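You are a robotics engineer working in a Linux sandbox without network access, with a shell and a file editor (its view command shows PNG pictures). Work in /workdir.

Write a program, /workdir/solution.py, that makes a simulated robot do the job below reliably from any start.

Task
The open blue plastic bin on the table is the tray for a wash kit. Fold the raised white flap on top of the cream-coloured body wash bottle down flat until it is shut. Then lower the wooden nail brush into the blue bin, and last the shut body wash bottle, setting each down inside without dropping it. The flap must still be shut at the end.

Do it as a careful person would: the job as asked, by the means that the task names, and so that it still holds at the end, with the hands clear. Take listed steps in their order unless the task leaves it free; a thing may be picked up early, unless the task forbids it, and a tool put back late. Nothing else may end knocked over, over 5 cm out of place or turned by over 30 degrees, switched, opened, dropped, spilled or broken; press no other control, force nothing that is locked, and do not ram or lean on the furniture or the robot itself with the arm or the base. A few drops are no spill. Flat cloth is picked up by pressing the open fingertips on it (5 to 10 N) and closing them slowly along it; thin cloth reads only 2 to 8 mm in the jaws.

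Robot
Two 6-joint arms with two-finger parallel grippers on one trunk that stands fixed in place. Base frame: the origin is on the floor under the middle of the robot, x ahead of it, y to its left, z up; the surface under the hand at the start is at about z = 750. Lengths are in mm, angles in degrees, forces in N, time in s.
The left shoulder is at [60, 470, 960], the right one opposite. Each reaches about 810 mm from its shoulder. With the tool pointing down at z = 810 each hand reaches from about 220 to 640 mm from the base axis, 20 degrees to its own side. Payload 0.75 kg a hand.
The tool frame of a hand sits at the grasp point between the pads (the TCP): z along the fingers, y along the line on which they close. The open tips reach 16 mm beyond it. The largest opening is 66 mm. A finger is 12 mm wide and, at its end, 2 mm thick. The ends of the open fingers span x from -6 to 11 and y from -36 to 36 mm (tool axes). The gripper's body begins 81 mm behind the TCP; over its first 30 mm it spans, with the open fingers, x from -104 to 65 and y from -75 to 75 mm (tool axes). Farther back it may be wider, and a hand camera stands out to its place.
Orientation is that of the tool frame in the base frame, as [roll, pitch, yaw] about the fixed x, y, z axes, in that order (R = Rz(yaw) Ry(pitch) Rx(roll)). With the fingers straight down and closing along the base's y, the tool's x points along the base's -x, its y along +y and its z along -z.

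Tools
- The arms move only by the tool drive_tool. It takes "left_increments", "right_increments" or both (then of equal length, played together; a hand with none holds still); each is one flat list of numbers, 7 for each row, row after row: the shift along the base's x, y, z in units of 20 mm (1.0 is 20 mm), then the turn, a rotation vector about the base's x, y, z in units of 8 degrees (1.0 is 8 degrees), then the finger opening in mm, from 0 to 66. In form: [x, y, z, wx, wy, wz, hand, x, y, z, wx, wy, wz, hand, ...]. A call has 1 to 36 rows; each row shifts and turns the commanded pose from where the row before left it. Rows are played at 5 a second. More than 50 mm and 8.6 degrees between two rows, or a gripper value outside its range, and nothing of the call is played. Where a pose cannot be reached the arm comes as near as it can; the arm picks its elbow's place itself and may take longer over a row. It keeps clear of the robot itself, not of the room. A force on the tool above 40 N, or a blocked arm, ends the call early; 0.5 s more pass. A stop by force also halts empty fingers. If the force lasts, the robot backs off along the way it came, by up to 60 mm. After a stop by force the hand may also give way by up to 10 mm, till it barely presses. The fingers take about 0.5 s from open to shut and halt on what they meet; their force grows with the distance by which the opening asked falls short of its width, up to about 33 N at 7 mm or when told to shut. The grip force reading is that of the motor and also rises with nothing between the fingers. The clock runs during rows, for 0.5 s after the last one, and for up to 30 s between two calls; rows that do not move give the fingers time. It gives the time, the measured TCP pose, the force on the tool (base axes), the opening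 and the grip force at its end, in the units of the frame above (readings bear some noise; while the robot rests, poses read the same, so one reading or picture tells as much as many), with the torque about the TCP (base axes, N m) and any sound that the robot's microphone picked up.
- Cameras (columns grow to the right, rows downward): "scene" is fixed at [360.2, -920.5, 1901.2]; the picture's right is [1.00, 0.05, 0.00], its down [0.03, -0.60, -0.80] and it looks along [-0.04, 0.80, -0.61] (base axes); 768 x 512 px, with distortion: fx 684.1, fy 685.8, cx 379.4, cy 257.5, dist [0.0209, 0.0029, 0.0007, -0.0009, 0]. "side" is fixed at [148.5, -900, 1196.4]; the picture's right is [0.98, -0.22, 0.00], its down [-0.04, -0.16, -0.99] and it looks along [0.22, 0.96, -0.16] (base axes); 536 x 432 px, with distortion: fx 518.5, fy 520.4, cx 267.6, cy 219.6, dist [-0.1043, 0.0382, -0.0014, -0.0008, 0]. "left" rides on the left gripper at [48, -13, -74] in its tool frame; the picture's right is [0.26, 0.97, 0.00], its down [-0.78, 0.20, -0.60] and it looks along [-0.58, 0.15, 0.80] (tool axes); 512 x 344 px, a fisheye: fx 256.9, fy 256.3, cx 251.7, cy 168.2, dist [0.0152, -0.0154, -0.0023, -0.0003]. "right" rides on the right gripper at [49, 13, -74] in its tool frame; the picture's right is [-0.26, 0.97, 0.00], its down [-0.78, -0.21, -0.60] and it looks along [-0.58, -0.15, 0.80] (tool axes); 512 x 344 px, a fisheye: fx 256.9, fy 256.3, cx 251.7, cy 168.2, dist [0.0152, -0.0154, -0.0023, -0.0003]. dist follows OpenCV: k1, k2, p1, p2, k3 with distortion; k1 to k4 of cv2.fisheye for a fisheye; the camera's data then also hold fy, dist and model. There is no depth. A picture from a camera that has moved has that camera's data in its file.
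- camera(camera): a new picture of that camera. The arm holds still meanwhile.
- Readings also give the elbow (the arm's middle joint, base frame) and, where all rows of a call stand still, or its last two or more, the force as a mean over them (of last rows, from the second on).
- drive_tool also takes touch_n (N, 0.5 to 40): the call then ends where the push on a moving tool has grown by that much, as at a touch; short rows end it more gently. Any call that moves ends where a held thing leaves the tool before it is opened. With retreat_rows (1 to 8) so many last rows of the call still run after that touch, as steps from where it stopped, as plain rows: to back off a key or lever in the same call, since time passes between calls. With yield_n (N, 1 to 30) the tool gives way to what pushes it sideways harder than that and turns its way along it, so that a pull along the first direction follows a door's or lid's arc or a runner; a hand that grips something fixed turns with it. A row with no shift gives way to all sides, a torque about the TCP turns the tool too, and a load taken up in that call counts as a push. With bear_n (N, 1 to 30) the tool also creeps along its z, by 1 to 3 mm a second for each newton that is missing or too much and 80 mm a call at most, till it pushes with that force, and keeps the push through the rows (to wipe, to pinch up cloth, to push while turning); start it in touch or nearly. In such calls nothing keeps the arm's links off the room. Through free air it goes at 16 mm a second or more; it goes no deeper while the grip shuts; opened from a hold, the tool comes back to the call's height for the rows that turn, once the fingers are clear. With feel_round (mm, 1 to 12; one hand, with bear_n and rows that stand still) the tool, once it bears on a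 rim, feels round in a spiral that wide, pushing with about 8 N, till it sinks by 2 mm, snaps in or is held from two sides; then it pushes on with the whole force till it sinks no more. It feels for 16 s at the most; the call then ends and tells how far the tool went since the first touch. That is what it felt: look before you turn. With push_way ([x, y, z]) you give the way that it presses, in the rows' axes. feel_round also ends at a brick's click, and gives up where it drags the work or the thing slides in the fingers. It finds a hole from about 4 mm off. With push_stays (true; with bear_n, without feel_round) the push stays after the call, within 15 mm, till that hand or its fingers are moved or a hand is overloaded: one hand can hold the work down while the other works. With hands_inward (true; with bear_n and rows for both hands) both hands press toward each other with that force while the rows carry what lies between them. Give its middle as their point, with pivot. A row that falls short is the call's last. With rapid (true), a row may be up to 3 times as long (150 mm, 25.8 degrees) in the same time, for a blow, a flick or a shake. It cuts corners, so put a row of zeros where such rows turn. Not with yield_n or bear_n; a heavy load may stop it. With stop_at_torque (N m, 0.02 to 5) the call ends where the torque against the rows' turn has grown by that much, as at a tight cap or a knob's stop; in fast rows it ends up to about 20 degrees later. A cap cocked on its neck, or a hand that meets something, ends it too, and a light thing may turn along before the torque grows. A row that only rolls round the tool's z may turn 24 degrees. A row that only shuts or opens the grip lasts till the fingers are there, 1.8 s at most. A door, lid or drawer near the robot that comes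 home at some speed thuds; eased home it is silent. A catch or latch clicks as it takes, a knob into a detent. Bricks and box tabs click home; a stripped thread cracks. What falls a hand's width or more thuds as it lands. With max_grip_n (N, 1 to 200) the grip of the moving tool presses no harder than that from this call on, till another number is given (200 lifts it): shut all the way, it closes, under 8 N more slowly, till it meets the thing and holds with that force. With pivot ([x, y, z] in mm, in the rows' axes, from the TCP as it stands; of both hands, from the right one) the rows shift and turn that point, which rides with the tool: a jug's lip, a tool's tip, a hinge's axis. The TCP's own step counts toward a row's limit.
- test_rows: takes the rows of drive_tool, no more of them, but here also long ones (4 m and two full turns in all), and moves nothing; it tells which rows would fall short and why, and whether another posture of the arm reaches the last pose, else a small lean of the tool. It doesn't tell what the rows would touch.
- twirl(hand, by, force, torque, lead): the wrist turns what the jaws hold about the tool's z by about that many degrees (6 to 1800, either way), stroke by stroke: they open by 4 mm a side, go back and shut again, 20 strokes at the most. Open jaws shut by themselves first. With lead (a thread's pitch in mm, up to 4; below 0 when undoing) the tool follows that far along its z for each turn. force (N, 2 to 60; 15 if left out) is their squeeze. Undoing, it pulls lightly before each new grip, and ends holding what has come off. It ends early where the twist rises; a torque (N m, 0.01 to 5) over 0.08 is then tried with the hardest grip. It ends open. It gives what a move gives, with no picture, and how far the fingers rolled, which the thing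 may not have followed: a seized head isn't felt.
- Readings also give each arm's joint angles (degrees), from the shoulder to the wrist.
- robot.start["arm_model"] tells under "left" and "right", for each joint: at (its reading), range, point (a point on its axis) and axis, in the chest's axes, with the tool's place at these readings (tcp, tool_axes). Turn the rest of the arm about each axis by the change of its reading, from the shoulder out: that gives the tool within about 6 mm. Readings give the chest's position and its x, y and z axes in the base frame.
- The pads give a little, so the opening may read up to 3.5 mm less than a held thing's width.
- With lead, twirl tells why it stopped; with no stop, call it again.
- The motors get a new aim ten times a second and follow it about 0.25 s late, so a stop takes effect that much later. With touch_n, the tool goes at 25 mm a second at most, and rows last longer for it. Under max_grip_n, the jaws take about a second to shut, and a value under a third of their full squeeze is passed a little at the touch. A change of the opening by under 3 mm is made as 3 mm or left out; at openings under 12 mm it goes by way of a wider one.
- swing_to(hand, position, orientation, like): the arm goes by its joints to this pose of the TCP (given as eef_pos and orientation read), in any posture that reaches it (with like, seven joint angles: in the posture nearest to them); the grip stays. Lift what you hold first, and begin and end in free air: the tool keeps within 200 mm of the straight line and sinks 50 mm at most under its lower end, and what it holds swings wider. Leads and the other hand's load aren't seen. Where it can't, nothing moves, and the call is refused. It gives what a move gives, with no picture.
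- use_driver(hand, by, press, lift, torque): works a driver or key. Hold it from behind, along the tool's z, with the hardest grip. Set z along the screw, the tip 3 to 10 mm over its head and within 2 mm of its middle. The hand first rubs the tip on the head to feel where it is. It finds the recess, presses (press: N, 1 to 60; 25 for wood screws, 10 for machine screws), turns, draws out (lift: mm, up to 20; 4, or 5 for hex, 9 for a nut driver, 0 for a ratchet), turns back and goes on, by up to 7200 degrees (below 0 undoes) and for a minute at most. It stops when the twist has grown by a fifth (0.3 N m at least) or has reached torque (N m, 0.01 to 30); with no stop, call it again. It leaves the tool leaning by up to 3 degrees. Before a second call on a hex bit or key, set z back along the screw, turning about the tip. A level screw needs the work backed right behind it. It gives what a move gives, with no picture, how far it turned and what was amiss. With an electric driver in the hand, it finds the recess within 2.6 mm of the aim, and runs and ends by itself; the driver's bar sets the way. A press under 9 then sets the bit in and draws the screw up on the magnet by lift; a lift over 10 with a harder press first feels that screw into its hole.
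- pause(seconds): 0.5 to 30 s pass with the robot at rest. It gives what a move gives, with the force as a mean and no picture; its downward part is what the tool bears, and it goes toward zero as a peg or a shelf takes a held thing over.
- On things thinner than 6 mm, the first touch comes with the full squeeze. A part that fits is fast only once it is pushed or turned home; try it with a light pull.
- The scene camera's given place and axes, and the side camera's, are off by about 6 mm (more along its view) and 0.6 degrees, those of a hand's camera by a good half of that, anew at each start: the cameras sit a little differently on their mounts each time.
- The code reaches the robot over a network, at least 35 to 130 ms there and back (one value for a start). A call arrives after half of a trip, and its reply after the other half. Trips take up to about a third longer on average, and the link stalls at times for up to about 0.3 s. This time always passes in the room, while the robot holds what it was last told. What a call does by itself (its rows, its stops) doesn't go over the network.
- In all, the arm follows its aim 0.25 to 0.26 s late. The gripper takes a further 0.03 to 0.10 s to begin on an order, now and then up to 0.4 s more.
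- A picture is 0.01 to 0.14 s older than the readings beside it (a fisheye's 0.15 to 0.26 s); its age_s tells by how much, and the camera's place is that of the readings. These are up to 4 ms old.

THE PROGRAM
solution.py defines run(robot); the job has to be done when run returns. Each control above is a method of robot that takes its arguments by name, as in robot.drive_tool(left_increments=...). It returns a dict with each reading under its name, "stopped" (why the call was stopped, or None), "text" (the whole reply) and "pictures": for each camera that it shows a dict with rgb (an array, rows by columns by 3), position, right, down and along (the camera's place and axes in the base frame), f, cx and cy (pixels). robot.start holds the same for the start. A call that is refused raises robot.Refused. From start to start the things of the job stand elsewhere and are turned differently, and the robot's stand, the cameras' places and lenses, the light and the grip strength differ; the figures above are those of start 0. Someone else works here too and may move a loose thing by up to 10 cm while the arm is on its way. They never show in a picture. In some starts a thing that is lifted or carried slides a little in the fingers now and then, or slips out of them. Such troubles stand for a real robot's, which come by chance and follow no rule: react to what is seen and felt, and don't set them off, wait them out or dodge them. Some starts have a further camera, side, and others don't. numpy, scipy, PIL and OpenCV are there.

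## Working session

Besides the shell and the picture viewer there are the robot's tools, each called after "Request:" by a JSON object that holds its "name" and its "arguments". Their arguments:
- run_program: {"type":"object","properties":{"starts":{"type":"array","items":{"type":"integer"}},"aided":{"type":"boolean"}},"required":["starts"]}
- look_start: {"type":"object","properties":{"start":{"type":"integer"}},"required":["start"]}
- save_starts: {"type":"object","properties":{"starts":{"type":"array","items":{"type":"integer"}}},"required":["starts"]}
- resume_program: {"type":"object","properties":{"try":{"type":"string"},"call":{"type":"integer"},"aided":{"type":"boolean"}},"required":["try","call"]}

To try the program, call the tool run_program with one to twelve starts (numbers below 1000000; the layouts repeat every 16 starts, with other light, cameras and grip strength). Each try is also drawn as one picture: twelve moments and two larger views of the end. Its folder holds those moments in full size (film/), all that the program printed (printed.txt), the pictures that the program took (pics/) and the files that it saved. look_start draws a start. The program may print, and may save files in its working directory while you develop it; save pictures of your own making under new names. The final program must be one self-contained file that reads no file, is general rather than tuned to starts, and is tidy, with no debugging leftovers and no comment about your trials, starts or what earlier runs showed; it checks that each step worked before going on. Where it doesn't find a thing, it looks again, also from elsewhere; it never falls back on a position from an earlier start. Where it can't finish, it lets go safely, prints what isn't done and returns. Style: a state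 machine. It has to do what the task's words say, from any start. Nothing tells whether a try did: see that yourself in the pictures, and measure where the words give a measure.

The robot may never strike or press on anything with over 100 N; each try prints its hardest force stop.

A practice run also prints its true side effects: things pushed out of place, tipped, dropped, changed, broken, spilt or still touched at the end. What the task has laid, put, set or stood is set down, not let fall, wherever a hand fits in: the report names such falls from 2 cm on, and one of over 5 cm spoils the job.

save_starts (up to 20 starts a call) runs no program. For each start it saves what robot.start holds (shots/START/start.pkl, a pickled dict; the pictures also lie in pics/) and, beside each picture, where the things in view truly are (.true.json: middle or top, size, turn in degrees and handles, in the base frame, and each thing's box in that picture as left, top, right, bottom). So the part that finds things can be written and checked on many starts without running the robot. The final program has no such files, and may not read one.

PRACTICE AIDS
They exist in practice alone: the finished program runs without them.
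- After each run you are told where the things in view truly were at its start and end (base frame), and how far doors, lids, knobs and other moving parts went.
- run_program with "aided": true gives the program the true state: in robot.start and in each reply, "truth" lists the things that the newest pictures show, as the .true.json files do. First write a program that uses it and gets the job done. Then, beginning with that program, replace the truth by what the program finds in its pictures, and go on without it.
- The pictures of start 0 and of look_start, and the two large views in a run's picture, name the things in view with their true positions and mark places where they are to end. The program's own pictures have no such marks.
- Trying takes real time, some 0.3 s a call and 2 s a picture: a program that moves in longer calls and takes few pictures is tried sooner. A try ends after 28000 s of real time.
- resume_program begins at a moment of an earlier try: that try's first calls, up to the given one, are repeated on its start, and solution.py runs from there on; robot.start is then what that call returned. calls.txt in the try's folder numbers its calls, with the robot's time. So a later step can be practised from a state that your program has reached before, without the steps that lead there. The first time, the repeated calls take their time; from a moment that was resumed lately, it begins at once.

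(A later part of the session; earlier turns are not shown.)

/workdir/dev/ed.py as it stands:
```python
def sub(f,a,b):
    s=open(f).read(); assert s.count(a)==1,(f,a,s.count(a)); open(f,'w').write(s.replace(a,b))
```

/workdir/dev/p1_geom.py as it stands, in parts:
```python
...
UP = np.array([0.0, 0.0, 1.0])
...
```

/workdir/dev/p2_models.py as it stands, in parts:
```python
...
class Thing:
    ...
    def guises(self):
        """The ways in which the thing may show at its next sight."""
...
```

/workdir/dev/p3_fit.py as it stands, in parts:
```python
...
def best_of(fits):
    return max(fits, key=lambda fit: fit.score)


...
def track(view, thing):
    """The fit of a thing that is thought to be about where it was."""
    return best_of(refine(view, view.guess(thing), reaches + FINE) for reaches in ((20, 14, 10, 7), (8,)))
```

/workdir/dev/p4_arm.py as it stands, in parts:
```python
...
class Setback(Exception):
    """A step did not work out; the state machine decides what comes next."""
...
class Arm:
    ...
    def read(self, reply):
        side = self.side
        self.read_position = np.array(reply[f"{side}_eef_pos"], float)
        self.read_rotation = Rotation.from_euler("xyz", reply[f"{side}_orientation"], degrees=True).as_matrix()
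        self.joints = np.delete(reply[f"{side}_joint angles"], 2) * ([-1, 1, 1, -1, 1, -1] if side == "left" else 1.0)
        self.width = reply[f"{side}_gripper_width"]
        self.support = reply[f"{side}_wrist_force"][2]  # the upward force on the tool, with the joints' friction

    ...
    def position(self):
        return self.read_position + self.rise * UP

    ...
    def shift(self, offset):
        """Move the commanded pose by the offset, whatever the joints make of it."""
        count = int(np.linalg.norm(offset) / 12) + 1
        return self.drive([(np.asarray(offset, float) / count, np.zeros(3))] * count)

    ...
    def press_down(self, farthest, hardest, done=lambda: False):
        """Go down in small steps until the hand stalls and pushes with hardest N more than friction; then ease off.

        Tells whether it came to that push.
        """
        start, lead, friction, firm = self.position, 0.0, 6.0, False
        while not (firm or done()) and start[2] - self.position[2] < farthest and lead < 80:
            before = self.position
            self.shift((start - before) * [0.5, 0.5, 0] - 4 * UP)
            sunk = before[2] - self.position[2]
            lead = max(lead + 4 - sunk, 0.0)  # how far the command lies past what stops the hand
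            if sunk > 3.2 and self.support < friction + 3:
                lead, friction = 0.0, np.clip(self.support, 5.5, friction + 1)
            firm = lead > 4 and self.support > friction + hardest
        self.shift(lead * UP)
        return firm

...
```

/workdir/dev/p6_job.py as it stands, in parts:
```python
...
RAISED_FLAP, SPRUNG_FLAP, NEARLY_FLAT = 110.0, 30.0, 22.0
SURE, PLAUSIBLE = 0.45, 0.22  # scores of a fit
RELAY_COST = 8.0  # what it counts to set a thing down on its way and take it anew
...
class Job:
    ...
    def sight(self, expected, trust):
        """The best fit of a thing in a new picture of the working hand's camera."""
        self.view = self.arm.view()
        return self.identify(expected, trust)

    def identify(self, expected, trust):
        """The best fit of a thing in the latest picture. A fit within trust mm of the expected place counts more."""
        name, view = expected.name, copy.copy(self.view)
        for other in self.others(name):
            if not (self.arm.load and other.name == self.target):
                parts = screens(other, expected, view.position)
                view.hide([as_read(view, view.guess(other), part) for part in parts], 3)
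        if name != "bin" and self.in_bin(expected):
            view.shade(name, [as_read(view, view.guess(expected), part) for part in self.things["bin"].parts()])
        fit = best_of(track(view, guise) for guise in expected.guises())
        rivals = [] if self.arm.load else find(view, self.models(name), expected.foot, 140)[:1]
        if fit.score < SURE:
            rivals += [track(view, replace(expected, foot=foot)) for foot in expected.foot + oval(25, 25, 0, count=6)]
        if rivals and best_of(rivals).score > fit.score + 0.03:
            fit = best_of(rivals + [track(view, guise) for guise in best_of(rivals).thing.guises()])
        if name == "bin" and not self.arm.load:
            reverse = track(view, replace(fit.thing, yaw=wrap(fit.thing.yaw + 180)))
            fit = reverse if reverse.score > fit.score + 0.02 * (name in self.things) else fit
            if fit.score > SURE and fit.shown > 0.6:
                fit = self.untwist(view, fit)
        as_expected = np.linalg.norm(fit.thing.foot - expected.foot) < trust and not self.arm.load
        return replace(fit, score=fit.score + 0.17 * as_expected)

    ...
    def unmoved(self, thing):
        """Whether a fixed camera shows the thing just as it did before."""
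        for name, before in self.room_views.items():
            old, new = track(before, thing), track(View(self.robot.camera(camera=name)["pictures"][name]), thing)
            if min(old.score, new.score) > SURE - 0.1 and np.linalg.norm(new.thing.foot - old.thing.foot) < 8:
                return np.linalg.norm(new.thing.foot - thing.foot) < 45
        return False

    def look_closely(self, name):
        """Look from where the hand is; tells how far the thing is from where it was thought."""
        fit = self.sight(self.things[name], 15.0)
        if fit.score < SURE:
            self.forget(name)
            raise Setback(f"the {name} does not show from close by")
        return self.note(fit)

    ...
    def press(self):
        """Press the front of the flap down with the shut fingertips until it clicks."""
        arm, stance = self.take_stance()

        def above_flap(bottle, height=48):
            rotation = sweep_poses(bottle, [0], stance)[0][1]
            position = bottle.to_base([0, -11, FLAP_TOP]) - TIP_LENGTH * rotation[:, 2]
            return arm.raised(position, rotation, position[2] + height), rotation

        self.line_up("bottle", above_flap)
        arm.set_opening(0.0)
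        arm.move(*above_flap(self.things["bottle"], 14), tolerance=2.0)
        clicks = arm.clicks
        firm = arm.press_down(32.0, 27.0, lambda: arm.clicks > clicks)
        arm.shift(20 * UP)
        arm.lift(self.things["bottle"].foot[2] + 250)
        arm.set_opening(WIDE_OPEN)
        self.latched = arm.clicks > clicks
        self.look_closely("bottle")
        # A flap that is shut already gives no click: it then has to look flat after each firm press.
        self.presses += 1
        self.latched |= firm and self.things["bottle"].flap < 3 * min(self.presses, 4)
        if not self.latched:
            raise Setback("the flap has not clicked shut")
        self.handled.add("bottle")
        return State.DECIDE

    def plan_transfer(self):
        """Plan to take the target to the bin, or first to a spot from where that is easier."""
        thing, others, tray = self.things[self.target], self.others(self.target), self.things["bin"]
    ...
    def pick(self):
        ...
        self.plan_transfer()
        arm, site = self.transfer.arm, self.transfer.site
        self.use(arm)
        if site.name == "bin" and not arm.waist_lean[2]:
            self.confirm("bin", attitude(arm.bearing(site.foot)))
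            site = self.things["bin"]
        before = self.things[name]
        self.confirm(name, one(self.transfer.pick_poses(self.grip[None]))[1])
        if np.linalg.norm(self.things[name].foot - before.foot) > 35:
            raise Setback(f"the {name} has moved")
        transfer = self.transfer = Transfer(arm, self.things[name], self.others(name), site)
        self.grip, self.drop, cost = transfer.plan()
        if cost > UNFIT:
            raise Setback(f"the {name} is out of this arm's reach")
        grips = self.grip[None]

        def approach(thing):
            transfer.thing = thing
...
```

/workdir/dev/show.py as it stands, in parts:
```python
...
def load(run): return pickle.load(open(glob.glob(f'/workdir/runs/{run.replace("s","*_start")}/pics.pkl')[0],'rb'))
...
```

```bash
cd /workdir/dev; cat p5_plan.py
```

```text
# ---------------------------------------------------------------- choosing poses

TIP_LENGTH, BACK_OFF = 16.0, 65.0
UNFIT = 45.0  # a plan that costs more is out of reach or too tight


def edge_points(xs, ys, zs, spacing=16.0):
    """Points along the edges of a box."""
    axes = [np.linspace(low, high, int(np.ceil((high - low) / spacing)) + 1) for low, high in (xs, ys, zs)]
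    points = block(*axes)
    return points[((points == [xs[0], ys[0], zs[0]]) | (points == [xs[1], ys[1], zs[1]])).sum(1) >= 2]


def body_points(side):
    """The gripper's rail, cameras and motor, in the tool frame."""
    seat = -13 if side == "left" else 13
    return np.vstack([edge_points((-28, 30), (-75, 75), (-100, -75), 25.0),
                      edge_points((40, 65), (seat - 12, seat + 12), (-95, -65), 30.0),
                      edge_points((-108, -50), (-27, 27), (-140, -100), 20.0),
                      edge_points((-30, 30), (-30, 30), (-215, -120), 32.0)])


BODY_POINTS = {side: body_points(side) for side in SHOULDERS}
GRIPPER_CORNERS = np.array([[0.0, 0, 16], [0, -75, -90], [0, 75, -90], [65, 0, -80], [-108, 0, -120], [0, 0, -215]])
FINGER_POINTS = np.vstack([block((-half_x, half_x), (-half_y, half_y), (z,)) for z, half_x, half_y
                           in ((16, 7, 36), (-4, 13, 44), (-24, 20, 52), (-45, 27, 60), (-60, 31, 61))])


def one(poses):
    """The first of many poses."""
    return poses[0][0], poses[1][0]


def posed(points, positions, rotations):
    """Points of the tool frame in the base frame, for each of many poses."""
    return positions[:, None] + points @ np.swapaxes(rotations, 1, 2)


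def prisms(thing, entered=False):
    """The thing as upright boxes: x, y, yaw, half sizes and top. A bin to be entered is a pit between thick walls."""
    if thing.name == "bin" and entered:
        x, y, far = BIN_HALF_WIDTH - 3, BIN_HALF_LENGTH - 3, 300.0
        gate = BIN_HALF_WIDTH - BIN_LIP
        boxes = [((x, far), (-far, far), BIN_HEIGHT), ((-far, -x), (-far, far), BIN_HEIGHT),
                 ((-far, far), (y - 8, far), BIN_HEIGHT), ((-far, far), (-far, -y), BIN_LOW_END),
                 ((gate, far), (-far, -y), BIN_HEIGHT), ((-far, -gate), (-far, -y), BIN_HEIGHT)]
    else:
        parts = replace(thing, foot=np.zeros(3), yaw=0.0).parts()
        groups = [parts[:-3], parts[-3:]] if thing.name == "bottle" else [parts]
        boxes = [(*zip(points.min(0)[:2], points.max(0)[:2]), points[:, 2].max()) for points in map(np.vstack, groups)]
    return [[*(thing.foot + spin(thing.yaw) @ [np.mean(xs), np.mean(ys), 0])[:2], thing.yaw,
             np.ptp(xs) / 2, np.ptp(ys) / 2, thing.foot[2] + top] for xs, ys, top in boxes]


class Room:
    """What is known of the room: upright boxes for the things and for the robot's trunk,
    and a zone between the robot and the things that can hold no wall."""
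    TRUNK = [[0, 0, 0, 165, 560, 825]] + [[*shoulder[:2], 0, 70, 70, shoulder[2]] for shoulder in SHOULDERS.values()]

    def __init__(self, things, visited, entered=False):
        self.boxes = np.float32(self.TRUNK + [prism for thing in things for prism in prisms(thing, entered)])
        corners = [part for thing in things + visited for part in thing.parts()]
        corners.append(block((-150, 250), (-570, 570), (0,)))
        self.bounds = ConvexHull(np.vstack(corners)[:, :2]).equations

    def clearance(self, clouds):
        """The least gap between each cloud of points and the boxes; below zero where they overlap."""
        x, y, z = np.moveaxis(clouds.astype(np.float32), -1, 0).copy()
        least = np.full(len(clouds), np.inf)
        for centre_x, centre_y, yaw, half_x, half_y, top in self.boxes:
            cos, sin = np.cos(np.radians(yaw)), np.sin(np.radians(yaw))
            across = np.abs((x - centre_x) * cos + (y - centre_y) * sin) - half_x
            along = np.abs((y - centre_y) * cos - (x - centre_x) * sin) - half_y
            least = np.minimum(least, np.maximum(np.maximum(across, along), z - top).min(-1))
        return least

    def overhang(self, positions, rotations):
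        """How far the gripper reaches out of the zone, for each pose."""
        corners = posed(GRIPPER_CORNERS, positions, rotations)[..., :2]
        return (corners @ self.bounds[:, :2].T + self.bounds[:, 2]).max((1, 2))


def over(value, limit, scale):
    """A cost that grows once the value passes the limit."""
    return (np.maximum(value - limit, 0) / scale) ** 2


def under(value, limit, scale):
    return over(limit, value, scale)


def reach_cost(arm, positions, rotations):
    """Cost of the postures for tool poses: mild for a long reach or a twisted wrist, steep past the limits."""
    joints, stretch = arm.solve(positions, rotations)
    cost = over(stretch, 545, 17) + (joints[:, 3] / 50) ** 2 + (joints[:, 5] / 250) ** 2
    limits = over(joints, JOINT_RANGES[:, 1], 0.5) + under(joints, JOINT_RANGES[:, 0], 0.5)
    # An upper arm that leans back swings the elbow out beside or behind the robot, where a wall may stand.
    waist, back = np.radians([joints[:, 0], np.minimum(joints[:, 1], 0)])
    outward = np.sign(arm.shoulder[1]) * np.sin(waist) * np.sin(back) * UPPER_ARM
    cost += over(outward, 80, 4) + under(joints[:, 1], -27, 2)
    return cost + over(np.abs(joints[:, 5]), 145, 20) + over(stretch, FULL_STRETCH - 4, 1.0) + limits.sum(1)


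def room_cost(arm, positions, rotations, room, height, load=None):
    """Cost of tight room for the arm and its load, at the poses and on the way up from them to the height."""
    body = posed(BODY_POINTS[arm.side], positions, rotations)
    wrists, elbows = positions - HAND * rotations[..., 2], elbow_at(arm.side, arm.solve(positions, rotations)[0])
    forearms = np.linspace(wrists, (wrists + elbows) / 2, 7, axis=1) - 28 * UP
    clouds = [posed(FINGER_POINTS, positions, rotations), body, forearms]
    clouds = np.concatenate(clouds + ([] if load is None else [posed(load, positions, rotations)]), 1)
    gaps = room.clearance(clouds)
    for share in (0.25, 0.5, 0.75, 1.0):
        way = arm.raised(positions, rotations, positions[:, 2] + share * (height - positions[:, 2])) - positions
        drawn = np.linalg.norm(way[:, :2], axis=1) > 1
        gaps[drawn] = np.minimum(gaps[drawn], room.clearance(clouds[drawn] + way[drawn, None]))
    joints = arm.solve(positions + way, rotations)[0]
    cost = under(gaps, 26, 7) + under(gaps, 7, 1.0) + over(joints[:, 4], JOINT_RANGES[4, 1], 0.5)
    return cost + under(body[..., 2].min(1), TABLE_Z + 95, 20) + over(room.overhang(positions, rotations), 50, 30)


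def minimise(cost, ranges, guess=None):
    """The least costly values within the ranges, and that cost: random trials, narrowed round the best ones."""
    random = np.random.default_rng(0)
    low, high = np.array(ranges, float).T
    points = random.uniform(low, high, (300 * len(low), len(low))) if guess is None else np.clip([guess], low, high)
    costs = cost(points)
    for keep, spread in zip(np.geomspace(40, 2, 16).astype(int), np.geomspace(0.15, 0.006, 16)):
        best = np.argsort(costs)[:keep]
        steps = random.normal(size=(400 // len(best), len(best), len(low))) * spread * np.minimum(high - low, 120)
        trials = np.clip(points[best] + steps * (random.random(steps.shape) < 0.6), low, high)
        scores = np.vstack([cost(trials.reshape(-1, len(low))).reshape(len(trials), -1), costs[best]])
        trials = np.concatenate([trials, points[None, best]])
        points, costs = trials[scores.argmin(0), np.arange(len(best))], scores.min(0)
    return points[np.argmin(costs)], float(costs.min())


def look_pose(arm, things, room, margin, lowest, wish, over_point=None):
    """A tool pose above lowest that shows the things with a margin in mm, turned little from the wished rotation.

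    With over_point, the hand keeps close above that point.
    """
    rim = BIN_RIM[[0, 27, 56, 83] * 4 + [14, 42, 70], 0]  # its corners, which count most, and the walls' middles
    clouds = [thing.to_base(rim) if thing.name == "bin" else np.vstack(thing.parts()) for thing in things]
    points = np.vstack([cloud[::len(cloud) // 24 | 1] for cloud in clouds])
    points = points + margin * unit((points - things[0].foot) * [1, 1, 0])
    inside = arm.field_of_view()
    middle, roam = (things[0].foot, 150.0) if over_point is None else (over_point, 60.0)
    tilt = 6.0 if len(arm.load) > 1 else 22.0  # the bottle is carried about level

    def poses(values):
        return middle * [1, 1, 0] + values[:, 3:], turn(values[:, :3] * [1, 1, 0]) @ spin(values[:, 2]) @ wish

    def cost(values):
        positions, rotations = poses(values)
        hidden = ramp(inside((points - positions[:, None]) @ rotations), 14, -30).mean(1)
        strays = (values - [0, 0, 0, 0, 0, lowest]) / [tilt, tilt, 25, roam, roam, 60]
        return ((strays ** 2).sum(1) + (25 if arm.load else 60) * hidden + reach_cost(arm, positions, rotations)
                + over(room.overhang(positions, rotations), 25, 12))

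    ranges = [(-60, 60), (-60, 60), (-180, 180), (-300, 300), (-300, 300), (lowest, lowest + 200)]
    values, least = minimise(cost, ranges)
    if least > 2 * UNFIT:
        raise Setback("there is no place to look from")
    return one(poses(values[None]))


def sweep_poses(bottle, angles, stance):
    """Tool poses at which the tip of the finger behind the flap carries it along, for the flap's angles.

    A stance is a half turn of the hand (0 or 1), its pitch, and how far its fingers point to the bottle's front.
    """
    flip, pitch, roll = np.asarray(stance).T
    sign = np.where(flip > 0.5, -1.0, 1.0)
    rotations = attitude(bottle.yaw + 90 * (1 - sign), pitch, -sign * roll)
    behind = sign[..., None] * rotations[..., 1] * WIDE_OPEN / 2 + TIP_LENGTH * rotations[..., 2]
    poses = []
    for angle in angles:
        # While the flap leans back the pad meets its top edge; from there on the tip bears on its face.
        edge = swing_flap([0, -CAP_RADIUS, FLAP_TOP], angle) - 8 * UP
        tip = edge if angle > 90 else swing_flap([0, -11.5, FLAP_TOP], angle)
        poses.append((bottle.to_base(tip) - behind, rotations))
    return poses


def plan_sweep(arm, bottle, others):
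    """The least costly stance for folding the flap, and its cost."""
    room = Room(others, [bottle])

    def cost(stances):
        poses = sweep_poses(bottle, (135, 80, 10), stances)
        reach = np.max([reach_cost(arm, positions + 10 * UP, rotations) for positions, rotations in poses], 0)
        leaning = (stances[:, 1] / 20) ** 2 + (stances[:, 2] / np.where(stances[:, 2] < 0, 3, 14)) ** 2
        return reach + leaning + room_cost(arm, *poses[0], room, FREE_HEIGHT)

    return minimise(cost, [(0, 1), (-40, 40), (-7, 30)])


# For each thing and rest: the height of the grip, the widths that the fingers may read, the ranges of the grip's
# pitch, offset and roll, and the ranges of the drop's roll and added pitch.
BRUSH_RANGES = [(-10, 45), (-10, 26), (-30, 30)], [(-35, 35), (-15, 15)]
FALLEN_BOTTLE_RANGES = [(-10, 30), (0, 0), (0, 0)], [(-8, 8), (-8, 8)]
GRIPS = {
    ("brush", "upright"): (31.0, (28, 44), *BRUSH_RANGES),
    ("brush", "on its back"): (24.0, (24, 44), *BRUSH_RANGES),
    ("brush", "on its side"): (29.0, (16, 44), *BRUSH_RANGES),
    ("bottle", "upright"): (CAP_BOTTOM + 12.5, (30, 48), [(0, 70), (0, 0), (0, 0)], [(0, 0), (0, 0)]),
    ("bottle", "lying"): (28.0, (54, 65), *FALLEN_BOTTLE_RANGES),
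    ("bottle", "on its edge"): (38.0, (32, 65), *FALLEN_BOTTLE_RANGES),
}


class Transfer:
    """Costs and poses for one arm that takes a thing to a site: the bin, or a spot on the table.

    A grip is the hand's heading on the thing, its pitch, its offset along that heading, and its roll.
    A drop is the thing's place and yaw in the site's frame, and the hand's roll and added pitch there.
    """

    def __init__(self, arm, thing, others, site):
        self.arm, self.thing, self.others, self.site = arm, thing, others, site
        in_bin = site.name == "bin"
        self.standing = thing.name == "bottle" and thing.rest == "upright"
        self.grip_height, self.widths, grip_ranges, lean_ranges = GRIPS[thing.name, thing.rest]
        self.grip_ranges = [(-90, 270)] + grip_ranges
        self.drop_ranges = ([(-30, 30), (-75, 75), (-90, 270)] if in_bin else [(0, 0)] * 3) + lean_ranges
        points = np.vstack(replace(thing, foot=np.zeros(3), yaw=0.0).parts())
        low, high = points.min(0), points.max(0)
        self.outline = edge_points((low[0], high[0]), (low[1], high[1]), (0, min(high[2], 120.0)), 48.0)
        self.middle = (low + high) * [0.5, 0.5, 0]
        tops = [prism[5] for other in others for prism in prisms(other)] + [TABLE_Z + BIN_HEIGHT]
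        self.height = max(tops) + self.grip_height + (32 if self.standing else 45)
        self.floor = site.foot[2] + (BIN_FLOOR if in_bin else 0.0)
        self.around_pick, self.around_site = Room(others, [thing]), Room(others, [thing, site], in_bin)
        if in_bin and thing.name == "bottle" and not self.standing:
            # There is no lane for it beside the brush, so it is laid on top.
            self.floor += BRUSH_HEIGHT
            self.around_site = Room([site], [thing], in_bin)

    def hold(self, grips):
        """The hand's heading and place in the thing's level frame."""
        headings = grips[:, 0] if self.standing else 180 * np.round(grips[:, 0] / 180)
        return headings, spin(headings)[..., 0] * grips[:, 2:3] + self.grip_height * UP

    def pick_poses(self, grips):
        headings, places = self.hold(grips)
        thing = self.thing
        return thing.foot + places @ spin(thing.yaw).T, attitude(thing.yaw + headings, grips[:, 1], grips[:, 3])

    def approach_poses(self, grips):
        """Poses short of the grips from which the camera has the whole thing in view."""
        positions, rotations = self.pick_poses(grips)
        return positions - BACK_OFF * rotations[..., 2] + (grips[:, 2:3] + 6) * rotations[..., 0], rotations

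    def in_hand(self, points, grips):
        """Points of the thing's level frame in the tool frame, for each grip."""
        headings, places = self.hold(grips)
        return (points - places[:, None]) @ attitude(headings, grips[:, 1])

    def targets(self, drops):
        """The points of the site's floor under the middle of the thing."""
        return (drops[:, :3] * [1, 1, 0]) @ spin(self.site.yaw).T + [*self.site.foot[:2], self.floor]

    def drop_poses(self, grips, drops):
        headings = self.site.yaw + drops[:, 2] + self.hold(grips)[0]
        rotations = attitude(headings, grips[:, 1] + drops[:, 4], drops[:, 3])
        hanging = self.in_hand(self.outline, grips) @ np.swapaxes(rotations, 1, 2)
        positions = self.targets(drops) - hanging.mean(1)
        positions[:, 2] = self.floor - hanging[..., 2].min(1)
        return positions, rotations

    def dropped(self, drop):
        """The thing as it will rest."""
        yaw = wrap(self.site.yaw + drop[2])
        return replace(self.thing, foot=self.targets(drop[None])[0] - spin(yaw) @ self.middle, yaw=yaw)

    def pick_cost(self, grips):
        positions, rotations = self.pick_poses(grips)
        heading, pitch, offset, roll = grips.T
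        cost = (pitch / 30) ** 2 + (offset / 24) ** 2 + (roll / 11) ** 2 + over(np.abs(roll), 14, 3)
        cost += reach_cost(self.arm, positions, rotations)
        if self.standing:
            # The flap's tab would catch in a finger, and a steep grip blinds the camera.
            cost += over(np.abs(wrap(heading + 90, 180)), 10, 14) + over(np.abs(wrap(heading + 90, 180)), 30, 1.5)
            cost += over(pitch, 35, 7) + over(self.arm.solve(positions, rotations)[1], EASY_STRETCH, 4)
        return cost + np.maximum(room_cost(self.arm, positions, rotations, self.around_pick, self.height),
                                 room_cost(self.arm, *self.approach_poses(grips), self.around_pick, FREE_HEIGHT))

    def drop_cost(self, grips, drops):
        positions, rotations = self.drop_poses(grips, drops)
        cost = (drops[:, 3] / 16) ** 2 + (drops[:, 4] / 7) ** 2 + reach_cost(self.arm, positions, rotations)
        if self.site.name == "bin":
            # The brush is best laid toward the bin's low end, and the bottle stood in the other half.
            cost += ((drops[:, 1] + 50) / 60) ** 2 if self.thing.name == "brush" else ((drops[:, 1] - 40) / 90) ** 2
        if self.standing:
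            # Errors of the hand's lean cancel out if the wrist is turned alike at both ends.
            wrists = [self.arm.solve(*poses)[0][:, 5] for poses in (self.pick_poses(grips), (positions, rotations))]
            cost += (np.subtract(*wrists) / 60) ** 2
        load = self.in_hand(self.outline, grips)
        return cost + room_cost(self.arm, positions, rotations, self.around_site, self.height, load)

    def plan(self):
        """The best grip and drop, and their cost."""
        values, cost = minimise(lambda v: self.pick_cost(v[:, :4]) + self.drop_cost(v[:, :4], v[:, 4:]),
                                self.grip_ranges + self.drop_ranges)
        return values[:4], values[4:], cost

    def plan_drop(self, grip, guess=None):
        """The best drop for a given grip, and its cost."""
        return minimise(lambda drops: self.drop_cost(np.tile(grip, (len(drops), 1)), drops), self.drop_ranges, guess)


def best_transfer(arms, thing, others, site):
    """The least costly transfer by any of the arms, with its grip, drop and cost."""
    near = [arm for arm in arms if max(arm.distance(thing.foot), arm.distance(site.foot)) < 800] or arms[:1]
    plans = [(transfer, *transfer.plan()) for transfer in (Transfer(arm, thing, others, site) for arm in near)]
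    return min(plans, key=lambda plan: plan[3])


def bare_spots(view, things, arms):
    """Spots of bare table that both arms reach, best first. The table is known to extend between the things."""
    axes = np.arange(180.0, 700, 20), np.arange(-300.0, 301, 20), [TABLE_Z]
    feet = np.float32([thing.foot[:2] for thing in things])
    spots = np.array([spot for spot in block(*axes) if cv2.pointPolygonTest(feet, tuple(spot[:2]), True) > -25])
    if not len(spots):
        return []
    patches = spots[:, None] + np.vstack([oval(radius, radius, 0, count=radius // 2) for radius in range(10, 91, 10)])
    grey = np.log(view.image.mean(-1) + 20)
    slopes = np.hypot(cv2.Sobel(grey, -1, 1, 0), cv2.Sobel(grey, -1, 0, 1)) / 8
    busy = np.percentile(sample(slopes, view.project(patches)), 96, axis=1)
    costs = (np.max([arm.distance(spots) for arm in arms], 0) / 20 + over(busy, 0.04, 0.015)
             + under(Room(things, []).clearance(spots[:, None]), 110, 15))
    best = []
    for spot in spots[np.argsort(costs)[:len(spots) // 4 + 1]]:
        if all(np.linalg.norm(spot - other) > 55 for other in best):
            best.append(spot)
    return best[:2]
```

```bash
cd /workdir/dev; python3 - <<'E'
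import pickle,numpy as np
R=pickle.load(open('t14.pkl','rb'))
d=[(a[0],a[1],round(a[5]-a[4],2)) for a,b in zip(R,R[1:]) if a[0]==b[0] and abs(a[2])>60 and abs(b[2])<25]
print(sorted(x[2] for x in d))
d=[(b[0],b[1],round(b[5]-b[4],2),round(b[2]),round(b[8])) for a,b in zip(R,R[1:]) if a[0]==b[0] and abs(a[2])>60 and abs(b[2])<25]
print([x[2:] for x in d])
E
```

```text
[-0.06, -0.04, -0.04, -0.03, -0.03, -0.02, -0.02, -0.0, 0.0, 0.0, -0.0, 0.0, 0.01, 0.01, 0.01, 0.02, 0.03, 0.03, 0.04, 0.05, 0.05, 0.05, 0.05, 0.06, 0.06, 0.06, 0.06, 0.08, 0.08, 0.09, 0.1, 0.1, 0.11, 0.11, 0.12, 0.12, 0.12, 0.12, 0.12, 0.13, 0.13, 0.13, 0.14, 0.14, 0.15, 0.16]
[(-0.21, 11, 5), (-0.2, 5, 2), (-0.1, 14, 10), (-0.19, 16, 11), (-0.18, 5, 5), (-0.2, 13, 9), (-0.15, 16, 14), (-0.16, 17, 13), (-0.15, 23, 16), (-0.14, 11, 8), (-0.18, 5, 5), (-0.17, 5, 2), (-0.16, 15, 8), (-0.15, 9, 5), (-0.16, 5, 5), (-0.13, 23, 16), (-0.13, 20, 15), (-0.2, 11, 6), (-0.15, 15, 13), (-0.14, 13, 10), (-0.15, 14, 12), (-0.2, 16, 10), (-0.13, 14, 13), (-0.19, 12, 11), (-0.21, 15, 13), (-0.19, 11, 6), (-0.17, 13, 9), (-0.2, 20, 14), (-0.14, 11, 8), (-0.19, 14, 10), (-0.17, 14, 8), (-0.18, 5, 1), (-0.13, 12, 6), (-0.16, 14, 10), (-0.18, 14, 12), (-0.15, 16, 10), (-0.08, 14, 8), (-0.2, 10, 7), (-0.12, 16, 13), (-0.25, 12, 7), (-0.13, 12, 7), (-0.08, 13, 8), (-0.22, 11, 8), (-0.19, 15, 11), (-0.02, 15, 10), (-0.25, 14, 10)]
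```

```bash
cd /workdir/dev; cp p6_job.py /tmp/p6_bak.py; cp p4_arm.py /tmp/p4_bak.py; python3 - <<'E'
from ed import sub
f='p6_job.py'
sub(f,'''SURE, PLAUSIBLE = 0.45, 0.22  # scores of a fit''','''SURE, LIKELY, PLAUSIBLE = 0.45, 0.35, 0.22  # scores of a fit''')
sub(f,'''            fit = best_of(rivals + [track(view, guise) for guise in best_of(rivals).thing.guises()])
''','''            fit = best_of(rivals + [track(view, guise) for guise in best_of(rivals).thing.guises()])
        if name == "bottle" and self.latched and fit.thing.flap >= SPRUNG_FLAP:
            # From many sides an open flap hardly changes the outline, so it has to fit clearly better.
            shut = best_of(track(view, replace(thing, flap=0.0)) for thing in (expected, fit.thing))
            fit = shut if shut.score > fit.score - 0.1 else fit
''')
sub(f,'''min(old.score, new.score) > SURE - 0.1 and''','''min(old.score, new.score) > LIKELY and''')
sub(f,'''        fit = self.sight(self.things[name], 15.0)
        if fit.score < SURE:''','''        fit = self.sight(self.things[name], 15.0)
        if fit.score < LIKELY:''')
sub(f,'''        # A flap that is shut already gives no click: it then has to look flat after each firm press.
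        self.presses += 1
        self.latched |= firm and self.things["bottle"].flap < 3 * min(self.presses, 4)
        if not self.latched:
            raise Setback("the flap has not clicked shut")
''','''        self.presses += 1
        # A flap that is shut already gives no click: it then has to look flat after a firm press.
        if any(arm.clicks for arm in self.arms) or self.presses > 3:
            self.latched |= firm and self.things["bottle"].flap < 3 * min(self.presses, 4)
        if not self.latched:
            if self.presses == 2:  # it may be up and hidden against the cap, so it is folded once more
                self.things["bottle"] = replace(self.things["bottle"], flap=RAISED_FLAP)
            raise Setback("the flap has not clicked shut")
''')
sub(f,'''        if np.linalg.norm(self.things[name].foot - before.foot) > 35:
            raise Setback(f"the {name} has moved")''','''        if np.linalg.norm(self.things[name].foot - before.foot) > 35 or not self.latched:
            raise Setback(f"the {name} is not as it was")''')
f='p4_arm.py'
sub(f,'''            self.shift((start - before) * [0.5, 0.5, 0] - 4 * UP)
            sunk = before[2] - self.position[2]
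''','''            if not self.shift((start - before) * [0.5, 0.5, 0] - 4 * UP):
                firm, lead = lead > 20, 0.0  # after a stop by force the arm eases off by itself
                continue
            sunk = before[2] - self.position[2]
''')
E
grep -n 'def press_down' -A22 p4_arm.py
```

```text
256:    def press_down(self, farthest, hardest, done=lambda: False):
257-        """Go down in small steps until the hand stalls and pushes with hardest N more than friction; then ease off.
258-
259-        Tells whether it came to that push.
260-        """
261-        start, lead, friction, firm = self.position, 0.0, 6.0, False
262-        while not (firm or done()) and start[2] - self.position[2] < farthest and lead < 80:
263-            before = self.position
264-            if not self.shift((start - before) * [0.5, 0.5, 0] - 4 * UP):
265-                firm, lead = lead > 20, 0.0  # after a stop by force the arm eases off by itself
266-                continue
267-            sunk = before[2] - self.position[2]
268-            lead = max(lead + 4 - sunk, 0.0)  # how far the command lies past what stops the hand
269-            if sunk > 3.2 and self.support < friction + 3:
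270-                lead, friction = 0.0, np.clip(self.support, 5.5, friction + 1)
271-            firm = lead > 4 and self.support > friction + hardest
272-        self.shift(lead * UP)
273-        return firm
274-
275-    def view_of(self, picture, position, rotation):
276-        """A picture taken at this pose of the tool, with the fingers and their load masked as they are now."""
277-        picture = {**picture, "position": picture["position"] + rotation @ self.mount.offset}
278-        view = View(picture, position, self.lean, self.rise, self.doubt)
```

```bash
cd /workdir/dev; python3 - <<'E'
from ed import sub
f='p4_arm.py'
sub(f,'''        while not (firm or done()) and start[2] - self.position[2] < farthest and lead < 80:
            before = self.position
            if not self.shift((start - before) * [0.5, 0.5, 0] - 4 * UP):
                firm, lead = lead > 20, 0.0  # after a stop by force the arm eases off by itself
                continue
''','''        for _ in range(int(farthest / 4) + 20):
            before = self.position
            if firm or done() or start[2] - before[2] > farthest:
                break
            if not self.shift((start - before) * [0.5, 0.5, 0] - 4 * UP):
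                firm, lead = lead > 20, 0.0  # after a stop by force the arm eases off by itself
                continue
''')
E
python3 build.py dbg; python3 -c "import ast;ast.parse(open('/workdir/solution.py').read())"; cat chk.py; cat build.py
```

```text
1739 lines
import sys,glob,re,numpy as np
for r in sorted(glob.glob(f'/workdir/runs/{sys.argv[1]}*'),key=lambda r:int(r.split('start')[1])):
    L=open(r+'/log.txt').read().split('\n'); print('==',r.split('/')[-1],L[-2])
    held=[]; low=[]; state=''
    def flush():
        if held:
            n=[np.linalg.norm(h[0]) for h in held]; print(f"   held {held[0][2]}: dist {n[0]:.0f}..[{min(n):.0f},{max(n):.0f}] tilt max {max(h[1] for h in held)} last {held[-1][1]}",*( [f"ax max {max(h[3] for h in held):.1f} last {held[-1][3]:.1f}"] if held[0][2]=='bottle' else [])); held.clear()
    for l in L:
        if l[:1].isupper():
            state=l.split()[0]; tg=l.split()[1] if len(l.split())>1 else ''
            if state in('PICK','INSPECT','RECOVER','END'): flush()
        m=re.search(r'held \[(.*?)\] tilt (\S+) z \S+(?: ax \[(.*?)\])?',l)
        if m: held.append((np.array(m[1].split(),float),float(m[2]),tg,np.hypot(*np.array(m[3].split(),float)) if m[3] else 0))
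        if 'SETBACK' in l or 'STOP' in l or 'leant' in l or 'Traceback' in l or 'thud' in l: print('  ',state,re.sub(' +',' ',l)[:200])
        m=re.search(r'!! moved (.*?) (\[.*?\]) -> (\[.*?\]).* tilt (\S+)',l)
        if m and (np.linalg.norm(np.subtract(eval(m[2]),eval(m[3])))>6 or float(m[4])>3): print('  ',state,l.strip())
        m=re.search(r'see#(\d+) (\w+) \S+ s(\S+)',l)
        if m and float(m[3])<.55: low.append(f'{state[:3]}#{m[1]} {m[2]} {m[3]}')
    if low: print('   low:',', '.join(low))
import glob,sys
s=''.join(open(f).read() for f in sorted(glob.glob('/workdir/dev/p[0-6]_*.py')))
if len(sys.argv)>1: s+=open('/workdir/dev/dbg.py').read().replace('__SAB__',open('/workdir/dev/sab.txt').read().strip() if sys.argv[1]=='sab' else '{}')
open('/workdir/solution.py','w').write(s)
compile(s,'solution.py','exec'); print(len(s.splitlines()),'lines')
```

Request:
{"name": "run_program", "arguments": {"starts": [34,50,18,28,66,76], "aided": true}}

```text
start 34: the program ran to its end; ended at 312 s after 162 calls; force stops 0; side effects: none; picture: runs/019_start34/film.png
truly, at the start (base frame, mm): body wash bottle flip lid middle [314.0, -249.0, 944.0], turned to 110.0 degrees (shut 0.0, open 150.0); nail brush middle [503.0, -44.0, 767.0], turned -96.0 degrees; bottle bin middle [575.0, 157.0, 812.0], turned -19.0 degrees; body wash bottle middle [320.0, -220.0, 838.0], turned 168.0 degrees; bottle cap middle [550.0, -280.0, 831.0], turned -85.0 degrees; medium travel bottle middle [550.0, -280.0, 793.0], turned -85.0 degrees; jar lid middle [540.0, -333.0, 779.0], turned 0.0 degrees
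truly, at the end (base frame, mm): body wash bottle flip lid middle [562.0, 194.0, 934.0], turned to -0.0 degrees (shut 0.0, open 150.0); nail brush middle [576.0, 131.0, 771.0], turned 6.0 degrees; bottle bin middle [575.0, 157.0, 812.0], turned -19.0 degrees; body wash bottle middle [562.0, 194.0, 842.0], turned 76.0 degrees; bottle cap middle [550.0, -280.0, 831.0], turned -85.0 degrees; kitchen scale tare button middle [504.0, -515.0, 769.0], slid to -0.0 (shut 0.0, open 2.0); jar lid middle [540.0, -333.0, 779.0], turned 0.0 degrees
truly, parts that move: body wash bottle flip lid turns from 0 (shut) to 150 (open) degrees: 110 at the start, -0 to 110 on the way, -0 at the end; kitchen scale tare button slides from 0 (shut) to 2 (open) mm: -0 at the start, -0 to -0 on the way, -0 at the end; white spray button slides from 0 (shut) to 5 (open) mm: -0 at the start, -0 to -0 on the way, -0 at the end; blue spray button slides from 0 (shut) to 5 (open) mm: -0 at the start, -0 to -0 on the way, -0 at the end; soap pump slides from 0 (shut) to 11 (open) mm: -0 at the start, -0 to -0 on the way, -0 at the end; pump swivel turns from 0 (shut) to 360 (open) degrees: 0 at the start, 0 to 0 on the way, 0 at the end
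pick: the brush is not as it was
The flap is shut, and brush and bottle are in the bin.

start 50: the program ran to its end; ended at 453 s after 219 calls; force stops 0; side effects: none; picture: runs/019_start50/film.png
truly, at the start (base frame, mm): body wash bottle flip lid middle [314.0, -249.0, 944.0], turned to 110.0 degrees (shut 0.0, open 150.0); nail brush middle [503.0, -44.0, 767.0], turned -96.0 degrees; bottle bin middle [575.0, 157.0, 812.0], turned -19.0 degrees; body wash bottle middle [320.0, -220.0, 838.0], turned 168.0 degrees; bottle cap middle [550.0, -280.0, 831.0], turned -85.0 degrees
truly, at the end (base frame, mm): body wash bottle flip lid middle [564.0, 218.0, 934.0], turned to -0.0 degrees (shut 0.0, open 150.0); nail brush middle [574.0, 152.0, 771.0], turned -175.0 degrees; bottle bin middle [575.0, 157.0, 812.0], turned -19.0 degrees; body wash bottle middle [564.0, 218.0, 842.0], turned 71.0 degrees; bottle cap middle [550.0, -280.0, 831.0], turned -85.0 degrees; jar lid middle [540.0, -333.0, 779.0], turned 0.0 degrees; kitchen scale tare button middle [504.0, -515.0, 769.0], slid to -0.0 (shut 0.0, open 2.0)
truly, parts that move: body wash bottle flip lid turns from 0 (shut) to 150 (open) degrees: 110 at the start, -0 to 110 on the way, -0 at the end; kitchen scale tare button slides from 0 (shut) to 2 (open) mm: -0 at the start, -0 to -0 on the way, -0 at the end; white spray button slides from 0 (shut) to 5 (open) mm: -0 at the start, -0 to -0 on the way, -0 at the end; blue spray button slides from 0 (shut) to 5 (open) mm: -0 at the start, -0 to -0 on the way, -0 at the end; soap pump slides from 0 (shut) to 11 (open) mm: -0 at the start, -0 to -0 on the way, -0 at the end; pump swivel turns from 0 (shut) to 360 (open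) degrees: 0 at the start, 0 to 0 on the way, 0 at the end
pick: the brush is not as it was
pick: the brush is out of this arm's reach
The flap is shut, and brush and bottle are in the bin.

start 18: the program ran to its end; ended at 340 s after 172 calls; force stops 0; side effects: none; picture: runs/019_start18/film.png
truly, at the start (base frame, mm): body wash bottle flip lid middle [314.0, -249.0, 944.0], turned to 110.0 degrees (shut 0.0, open 150.0); nail brush middle [503.0, -44.0, 767.0], turned -96.0 degrees; bottle bin middle [575.0, 157.0, 812.0], turned -19.0 degrees; body wash bottle middle [320.0, -220.0, 838.0], turned 168.0 degrees; bottle cap middle [550.0, -280.0, 831.0], turned -85.0 degrees; medium travel bottle middle [550.0, -280.0, 793.0], turned -85.0 degrees
truly, at the end (base frame, mm): body wash bottle flip lid middle [605.0, 190.0, 934.0], turned to -0.0 degrees (shut 0.0, open 150.0); nail brush middle [573.0, 128.0, 771.0], turned -20.0 degrees; bottle bin middle [575.0, 157.0, 812.0], turned -19.0 degrees; body wash bottle middle [605.0, 190.0, 842.0], turned 71.0 degrees; bottle cap middle [550.0, -280.0, 831.0], turned -85.0 degrees; kitchen scale tare button middle [504.0, -515.0, 769.0], slid to -0.0 (shut 0.0, open 2.0); jar lid middle [540.0, -333.0, 779.0], turned 0.0 degrees
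truly, parts that move: body wash bottle flip lid turns from 0 (shut) to 150 (open) degrees: 110 at the start, -0 to 110 on the way, -0 at the end; kitchen scale tare button slides from 0 (shut) to 2 (open) mm: -0 at the start, -0 to -0 on the way, -0 at the end; white spray button slides from 0 (shut) to 5 (open) mm: -0 at the start, -0 to -0 on the way, -0 at the end; blue spray button slides from 0 (shut) to 5 (open) mm: -0 at the start, -0 to -0 on the way, -0 at the end; soap pump slides from 0 (shut) to 11 (open) mm: -0 at the start, -0 to -0 on the way, -0 at the end; pump swivel turns from 0 (shut) to 360 (open) degrees: 0 at the start, 0 to 0 on the way, 0 at the end
The flap is shut, and brush and bottle are in the bin.

start 28: the program ran to its end; ended at 228 s after 122 calls; force stops 0; side effects: none; picture: runs/019_start28/film.png
truly, at the start (base frame, mm): body wash bottle flip lid middle [367.0, -113.0, 944.0], turned to 110.0 degrees (shut 0.0, open 150.0); nail brush middle [553.0, -304.0, 767.0], turned 163.0 degrees; bottle bin middle [558.0, -8.0, 812.0], turned 100.0 degrees; body wash bottle middle [349.0, -89.0, 838.0], turned -143.0 degrees; jar lid middle [352.0, -423.0, 779.0], turned -45.0 degrees; travel jar middle [352.0, -423.0, 766.0], turned -45.0 degrees; bottle cap middle [333.0, -587.0, 831.0], turned -130.0 degrees; medium travel bottle middle [333.0, -587.0, 793.0], turned -130.0 degrees; sponge middle [509.0, -580.0, 766.0]; bottle cap middle [393.0, -654.0, 831.0], turned -140.0 degrees
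truly, at the end (base frame, mm): body wash bottle flip lid middle [495.0, -39.0, 934.0], turned to -0.0 degrees (shut 0.0, open 150.0); nail brush middle [587.0, -7.0, 771.0], turned -108.0 degrees; bottle bin middle [556.0, -10.0, 812.0], turned 100.0 degrees; body wash bottle middle [495.0, -39.0, 842.0], turned -88.0 degrees; bottle cap middle [333.0, -587.0, 831.0], turned -130.0 degrees; jar lid middle [352.0, -423.0, 779.0], turned -45.0 degrees; travel jar middle [352.0, -423.0, 766.0], turned -45.0 degrees; medium travel bottle middle [333.0, -587.0, 793.0], turned -130.0 degrees; bottle cap middle [393.0, -654.0, 831.0], turned -140.0 degrees; medium travel bottle middle [393.0, -654.0, 793.0], turned -140.0 degrees
truly, parts that move: body wash bottle flip lid turns from 0 (shut) to 150 (open) degrees: 110 at the start, 0 to 110 on the way, -0 at the end; white spray button slides from 0 (shut) to 5 (open) mm: -0 at the start, -0 to -0 on the way, -0 at the end; blue spray button slides from 0 (shut) to 5 (open) mm: -0 at the start, -0 to -0 on the way, -0 at the end
The flap is shut, and brush and bottle are in the bin.

start 66: the program ran to its end; ended at 523 s after 245 calls; force stops 0; side effects: none; picture: runs/019_start66/film.png
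truly, at the start (base frame, mm): body wash bottle flip lid middle [314.0, -249.0, 944.0], turned to 110.0 degrees (shut 0.0, open 150.0); nail brush middle [503.0, -44.0, 767.0], turned -96.0 degrees; bottle bin middle [575.0, 157.0, 812.0], turned -19.0 degrees; body wash bottle middle [320.0, -220.0, 838.0], turned 168.0 degrees; bottle cap middle [550.0, -280.0, 831.0], turned -85.0 degrees; medium travel bottle middle [550.0, -280.0, 793.0], turned -85.0 degrees; jar lid middle [540.0, -333.0, 779.0], turned 0.0 degrees; travel jar middle [540.0, -333.0, 766.0], turned 0.0 degrees; bottle cap middle [640.0, -285.0, 831.0], turned -95.0 degrees; medium travel bottle middle [640.0, -285.0, 793.0], turned -95.0 degrees; kitchen scale tare button middle [504.0, -515.0, 769.0], slid to -0.0 (shut 0.0, open 2.0)
truly, at the end (base frame, mm): body wash bottle flip lid middle [596.0, 187.0, 934.0], turned to -0.0 degrees (shut 0.0, open 150.0); nail brush middle [570.0, 122.0, 771.0], turned -22.0 degrees; bottle bin middle [575.0, 157.0, 812.0], turned -19.0 degrees; body wash bottle middle [595.0, 187.0, 842.0], turned 73.0 degrees; bottle cap middle [550.0, -280.0, 831.0], turned -85.0 degrees; kitchen scale tare button middle [504.0, -515.0, 769.0], slid to -0.0 (shut 0.0, open 2.0); jar lid middle [540.0, -333.0, 779.0], turned 0.0 degrees
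truly, parts that move: body wash bottle flip lid turns from 0 (shut) to 150 (open) degrees: 110 at the start, -0 to 110 on the way, -0 at the end; kitchen scale tare button slides from 0 (shut) to 2 (open) mm: -0 at the start, -0 to -0 on the way, -0 at the end; white spray button slides from 0 (shut) to 5 (open) mm: -0 at the start, -0 to -0 on the way, -0 at the end; blue spray button slides from 0 (shut) to 5 (open) mm: -0 at the start, -0 to -0 on the way, -0 at the end; soap pump slides from 0 (shut) to 11 (open) mm: -0 at the start, -0 to -0 on the way, -0 at the end; pump swivel turns from 0 (shut) to 360 (open) degrees: 0 at the start, 0 to 0 on the way, 0 at the end
pick: the bottle is not where it was
pick: the bottle is not where it was
pick: the bottle is not where it was
pick: the bottle is not where it was
pick: the bottle is not where it was
pick: the bottle does not show from close by
The flap is shut, and brush and bottle are in the bin.

start 76: the program ran to its end; ended at 254 s after 128 calls; force stops 0; side effects: none; picture: runs/019_start76/film.png
truly, at the start (base frame, mm): body wash bottle flip lid middle [367.0, -113.0, 944.0], turned to 110.0 degrees (shut 0.0, open 150.0); nail brush middle [553.0, -304.0, 767.0], turned 163.0 degrees; bottle bin middle [558.0, -8.0, 812.0], turned 100.0 degrees; body wash bottle middle [349.0, -89.0, 838.0], turned -144.0 degrees; jar lid middle [352.0, -423.0, 779.0], turned -45.0 degrees; travel jar middle [352.0, -423.0, 766.0], turned -45.0 degrees; bottle cap middle [332.0, -587.0, 831.0], turned -130.0 degrees; medium travel bottle middle [332.0, -587.0, 793.0], turned -130.0 degrees; bottle cap middle [392.0, -654.0, 831.0], turned -140.0 degrees; sponge middle [509.0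, -580.0, 766.0]; medium travel bottle middle [392.0, -654.0, 793.0], turned -140.0 degrees
truly, at the end (base frame, mm): body wash bottle flip lid middle [498.0, -35.0, 934.0], turned to -0.0 degrees (shut 0.0, open 150.0); nail brush middle [580.0, 2.0, 771.0], turned -92.0 degrees; bottle bin middle [556.0, -9.0, 812.0], turned 100.0 degrees; body wash bottle middle [499.0, -35.0, 842.0], turned -83.0 degrees; bottle cap middle [332.0, -587.0, 831.0], turned -130.0 degrees; jar lid middle [352.0, -423.0, 779.0], turned -45.0 degrees; travel jar middle [352.0, -423.0, 766.0], turned -45.0 degrees; medium travel bottle middle [332.0, -587.0, 793.0], turned -130.0 degrees; bottle cap middle [392.0, -654.0, 831.0], turned -140.0 degrees; medium travel bottle middle [392.0, -654.0, 793.0], turned -140.0 degrees
truly, parts that move: body wash bottle flip lid turns from 0 (shut) to 150 (open) degrees: 110 at the start, -0 to 110 on the way, -0 at the end; white spray button slides from 0 (shut) to 5 (open) mm: -0 at the start, -0 to -0 on the way, -0 at the end
pick: the brush is not as it was
The flap is shut, and brush and bottle are in the bin.
```

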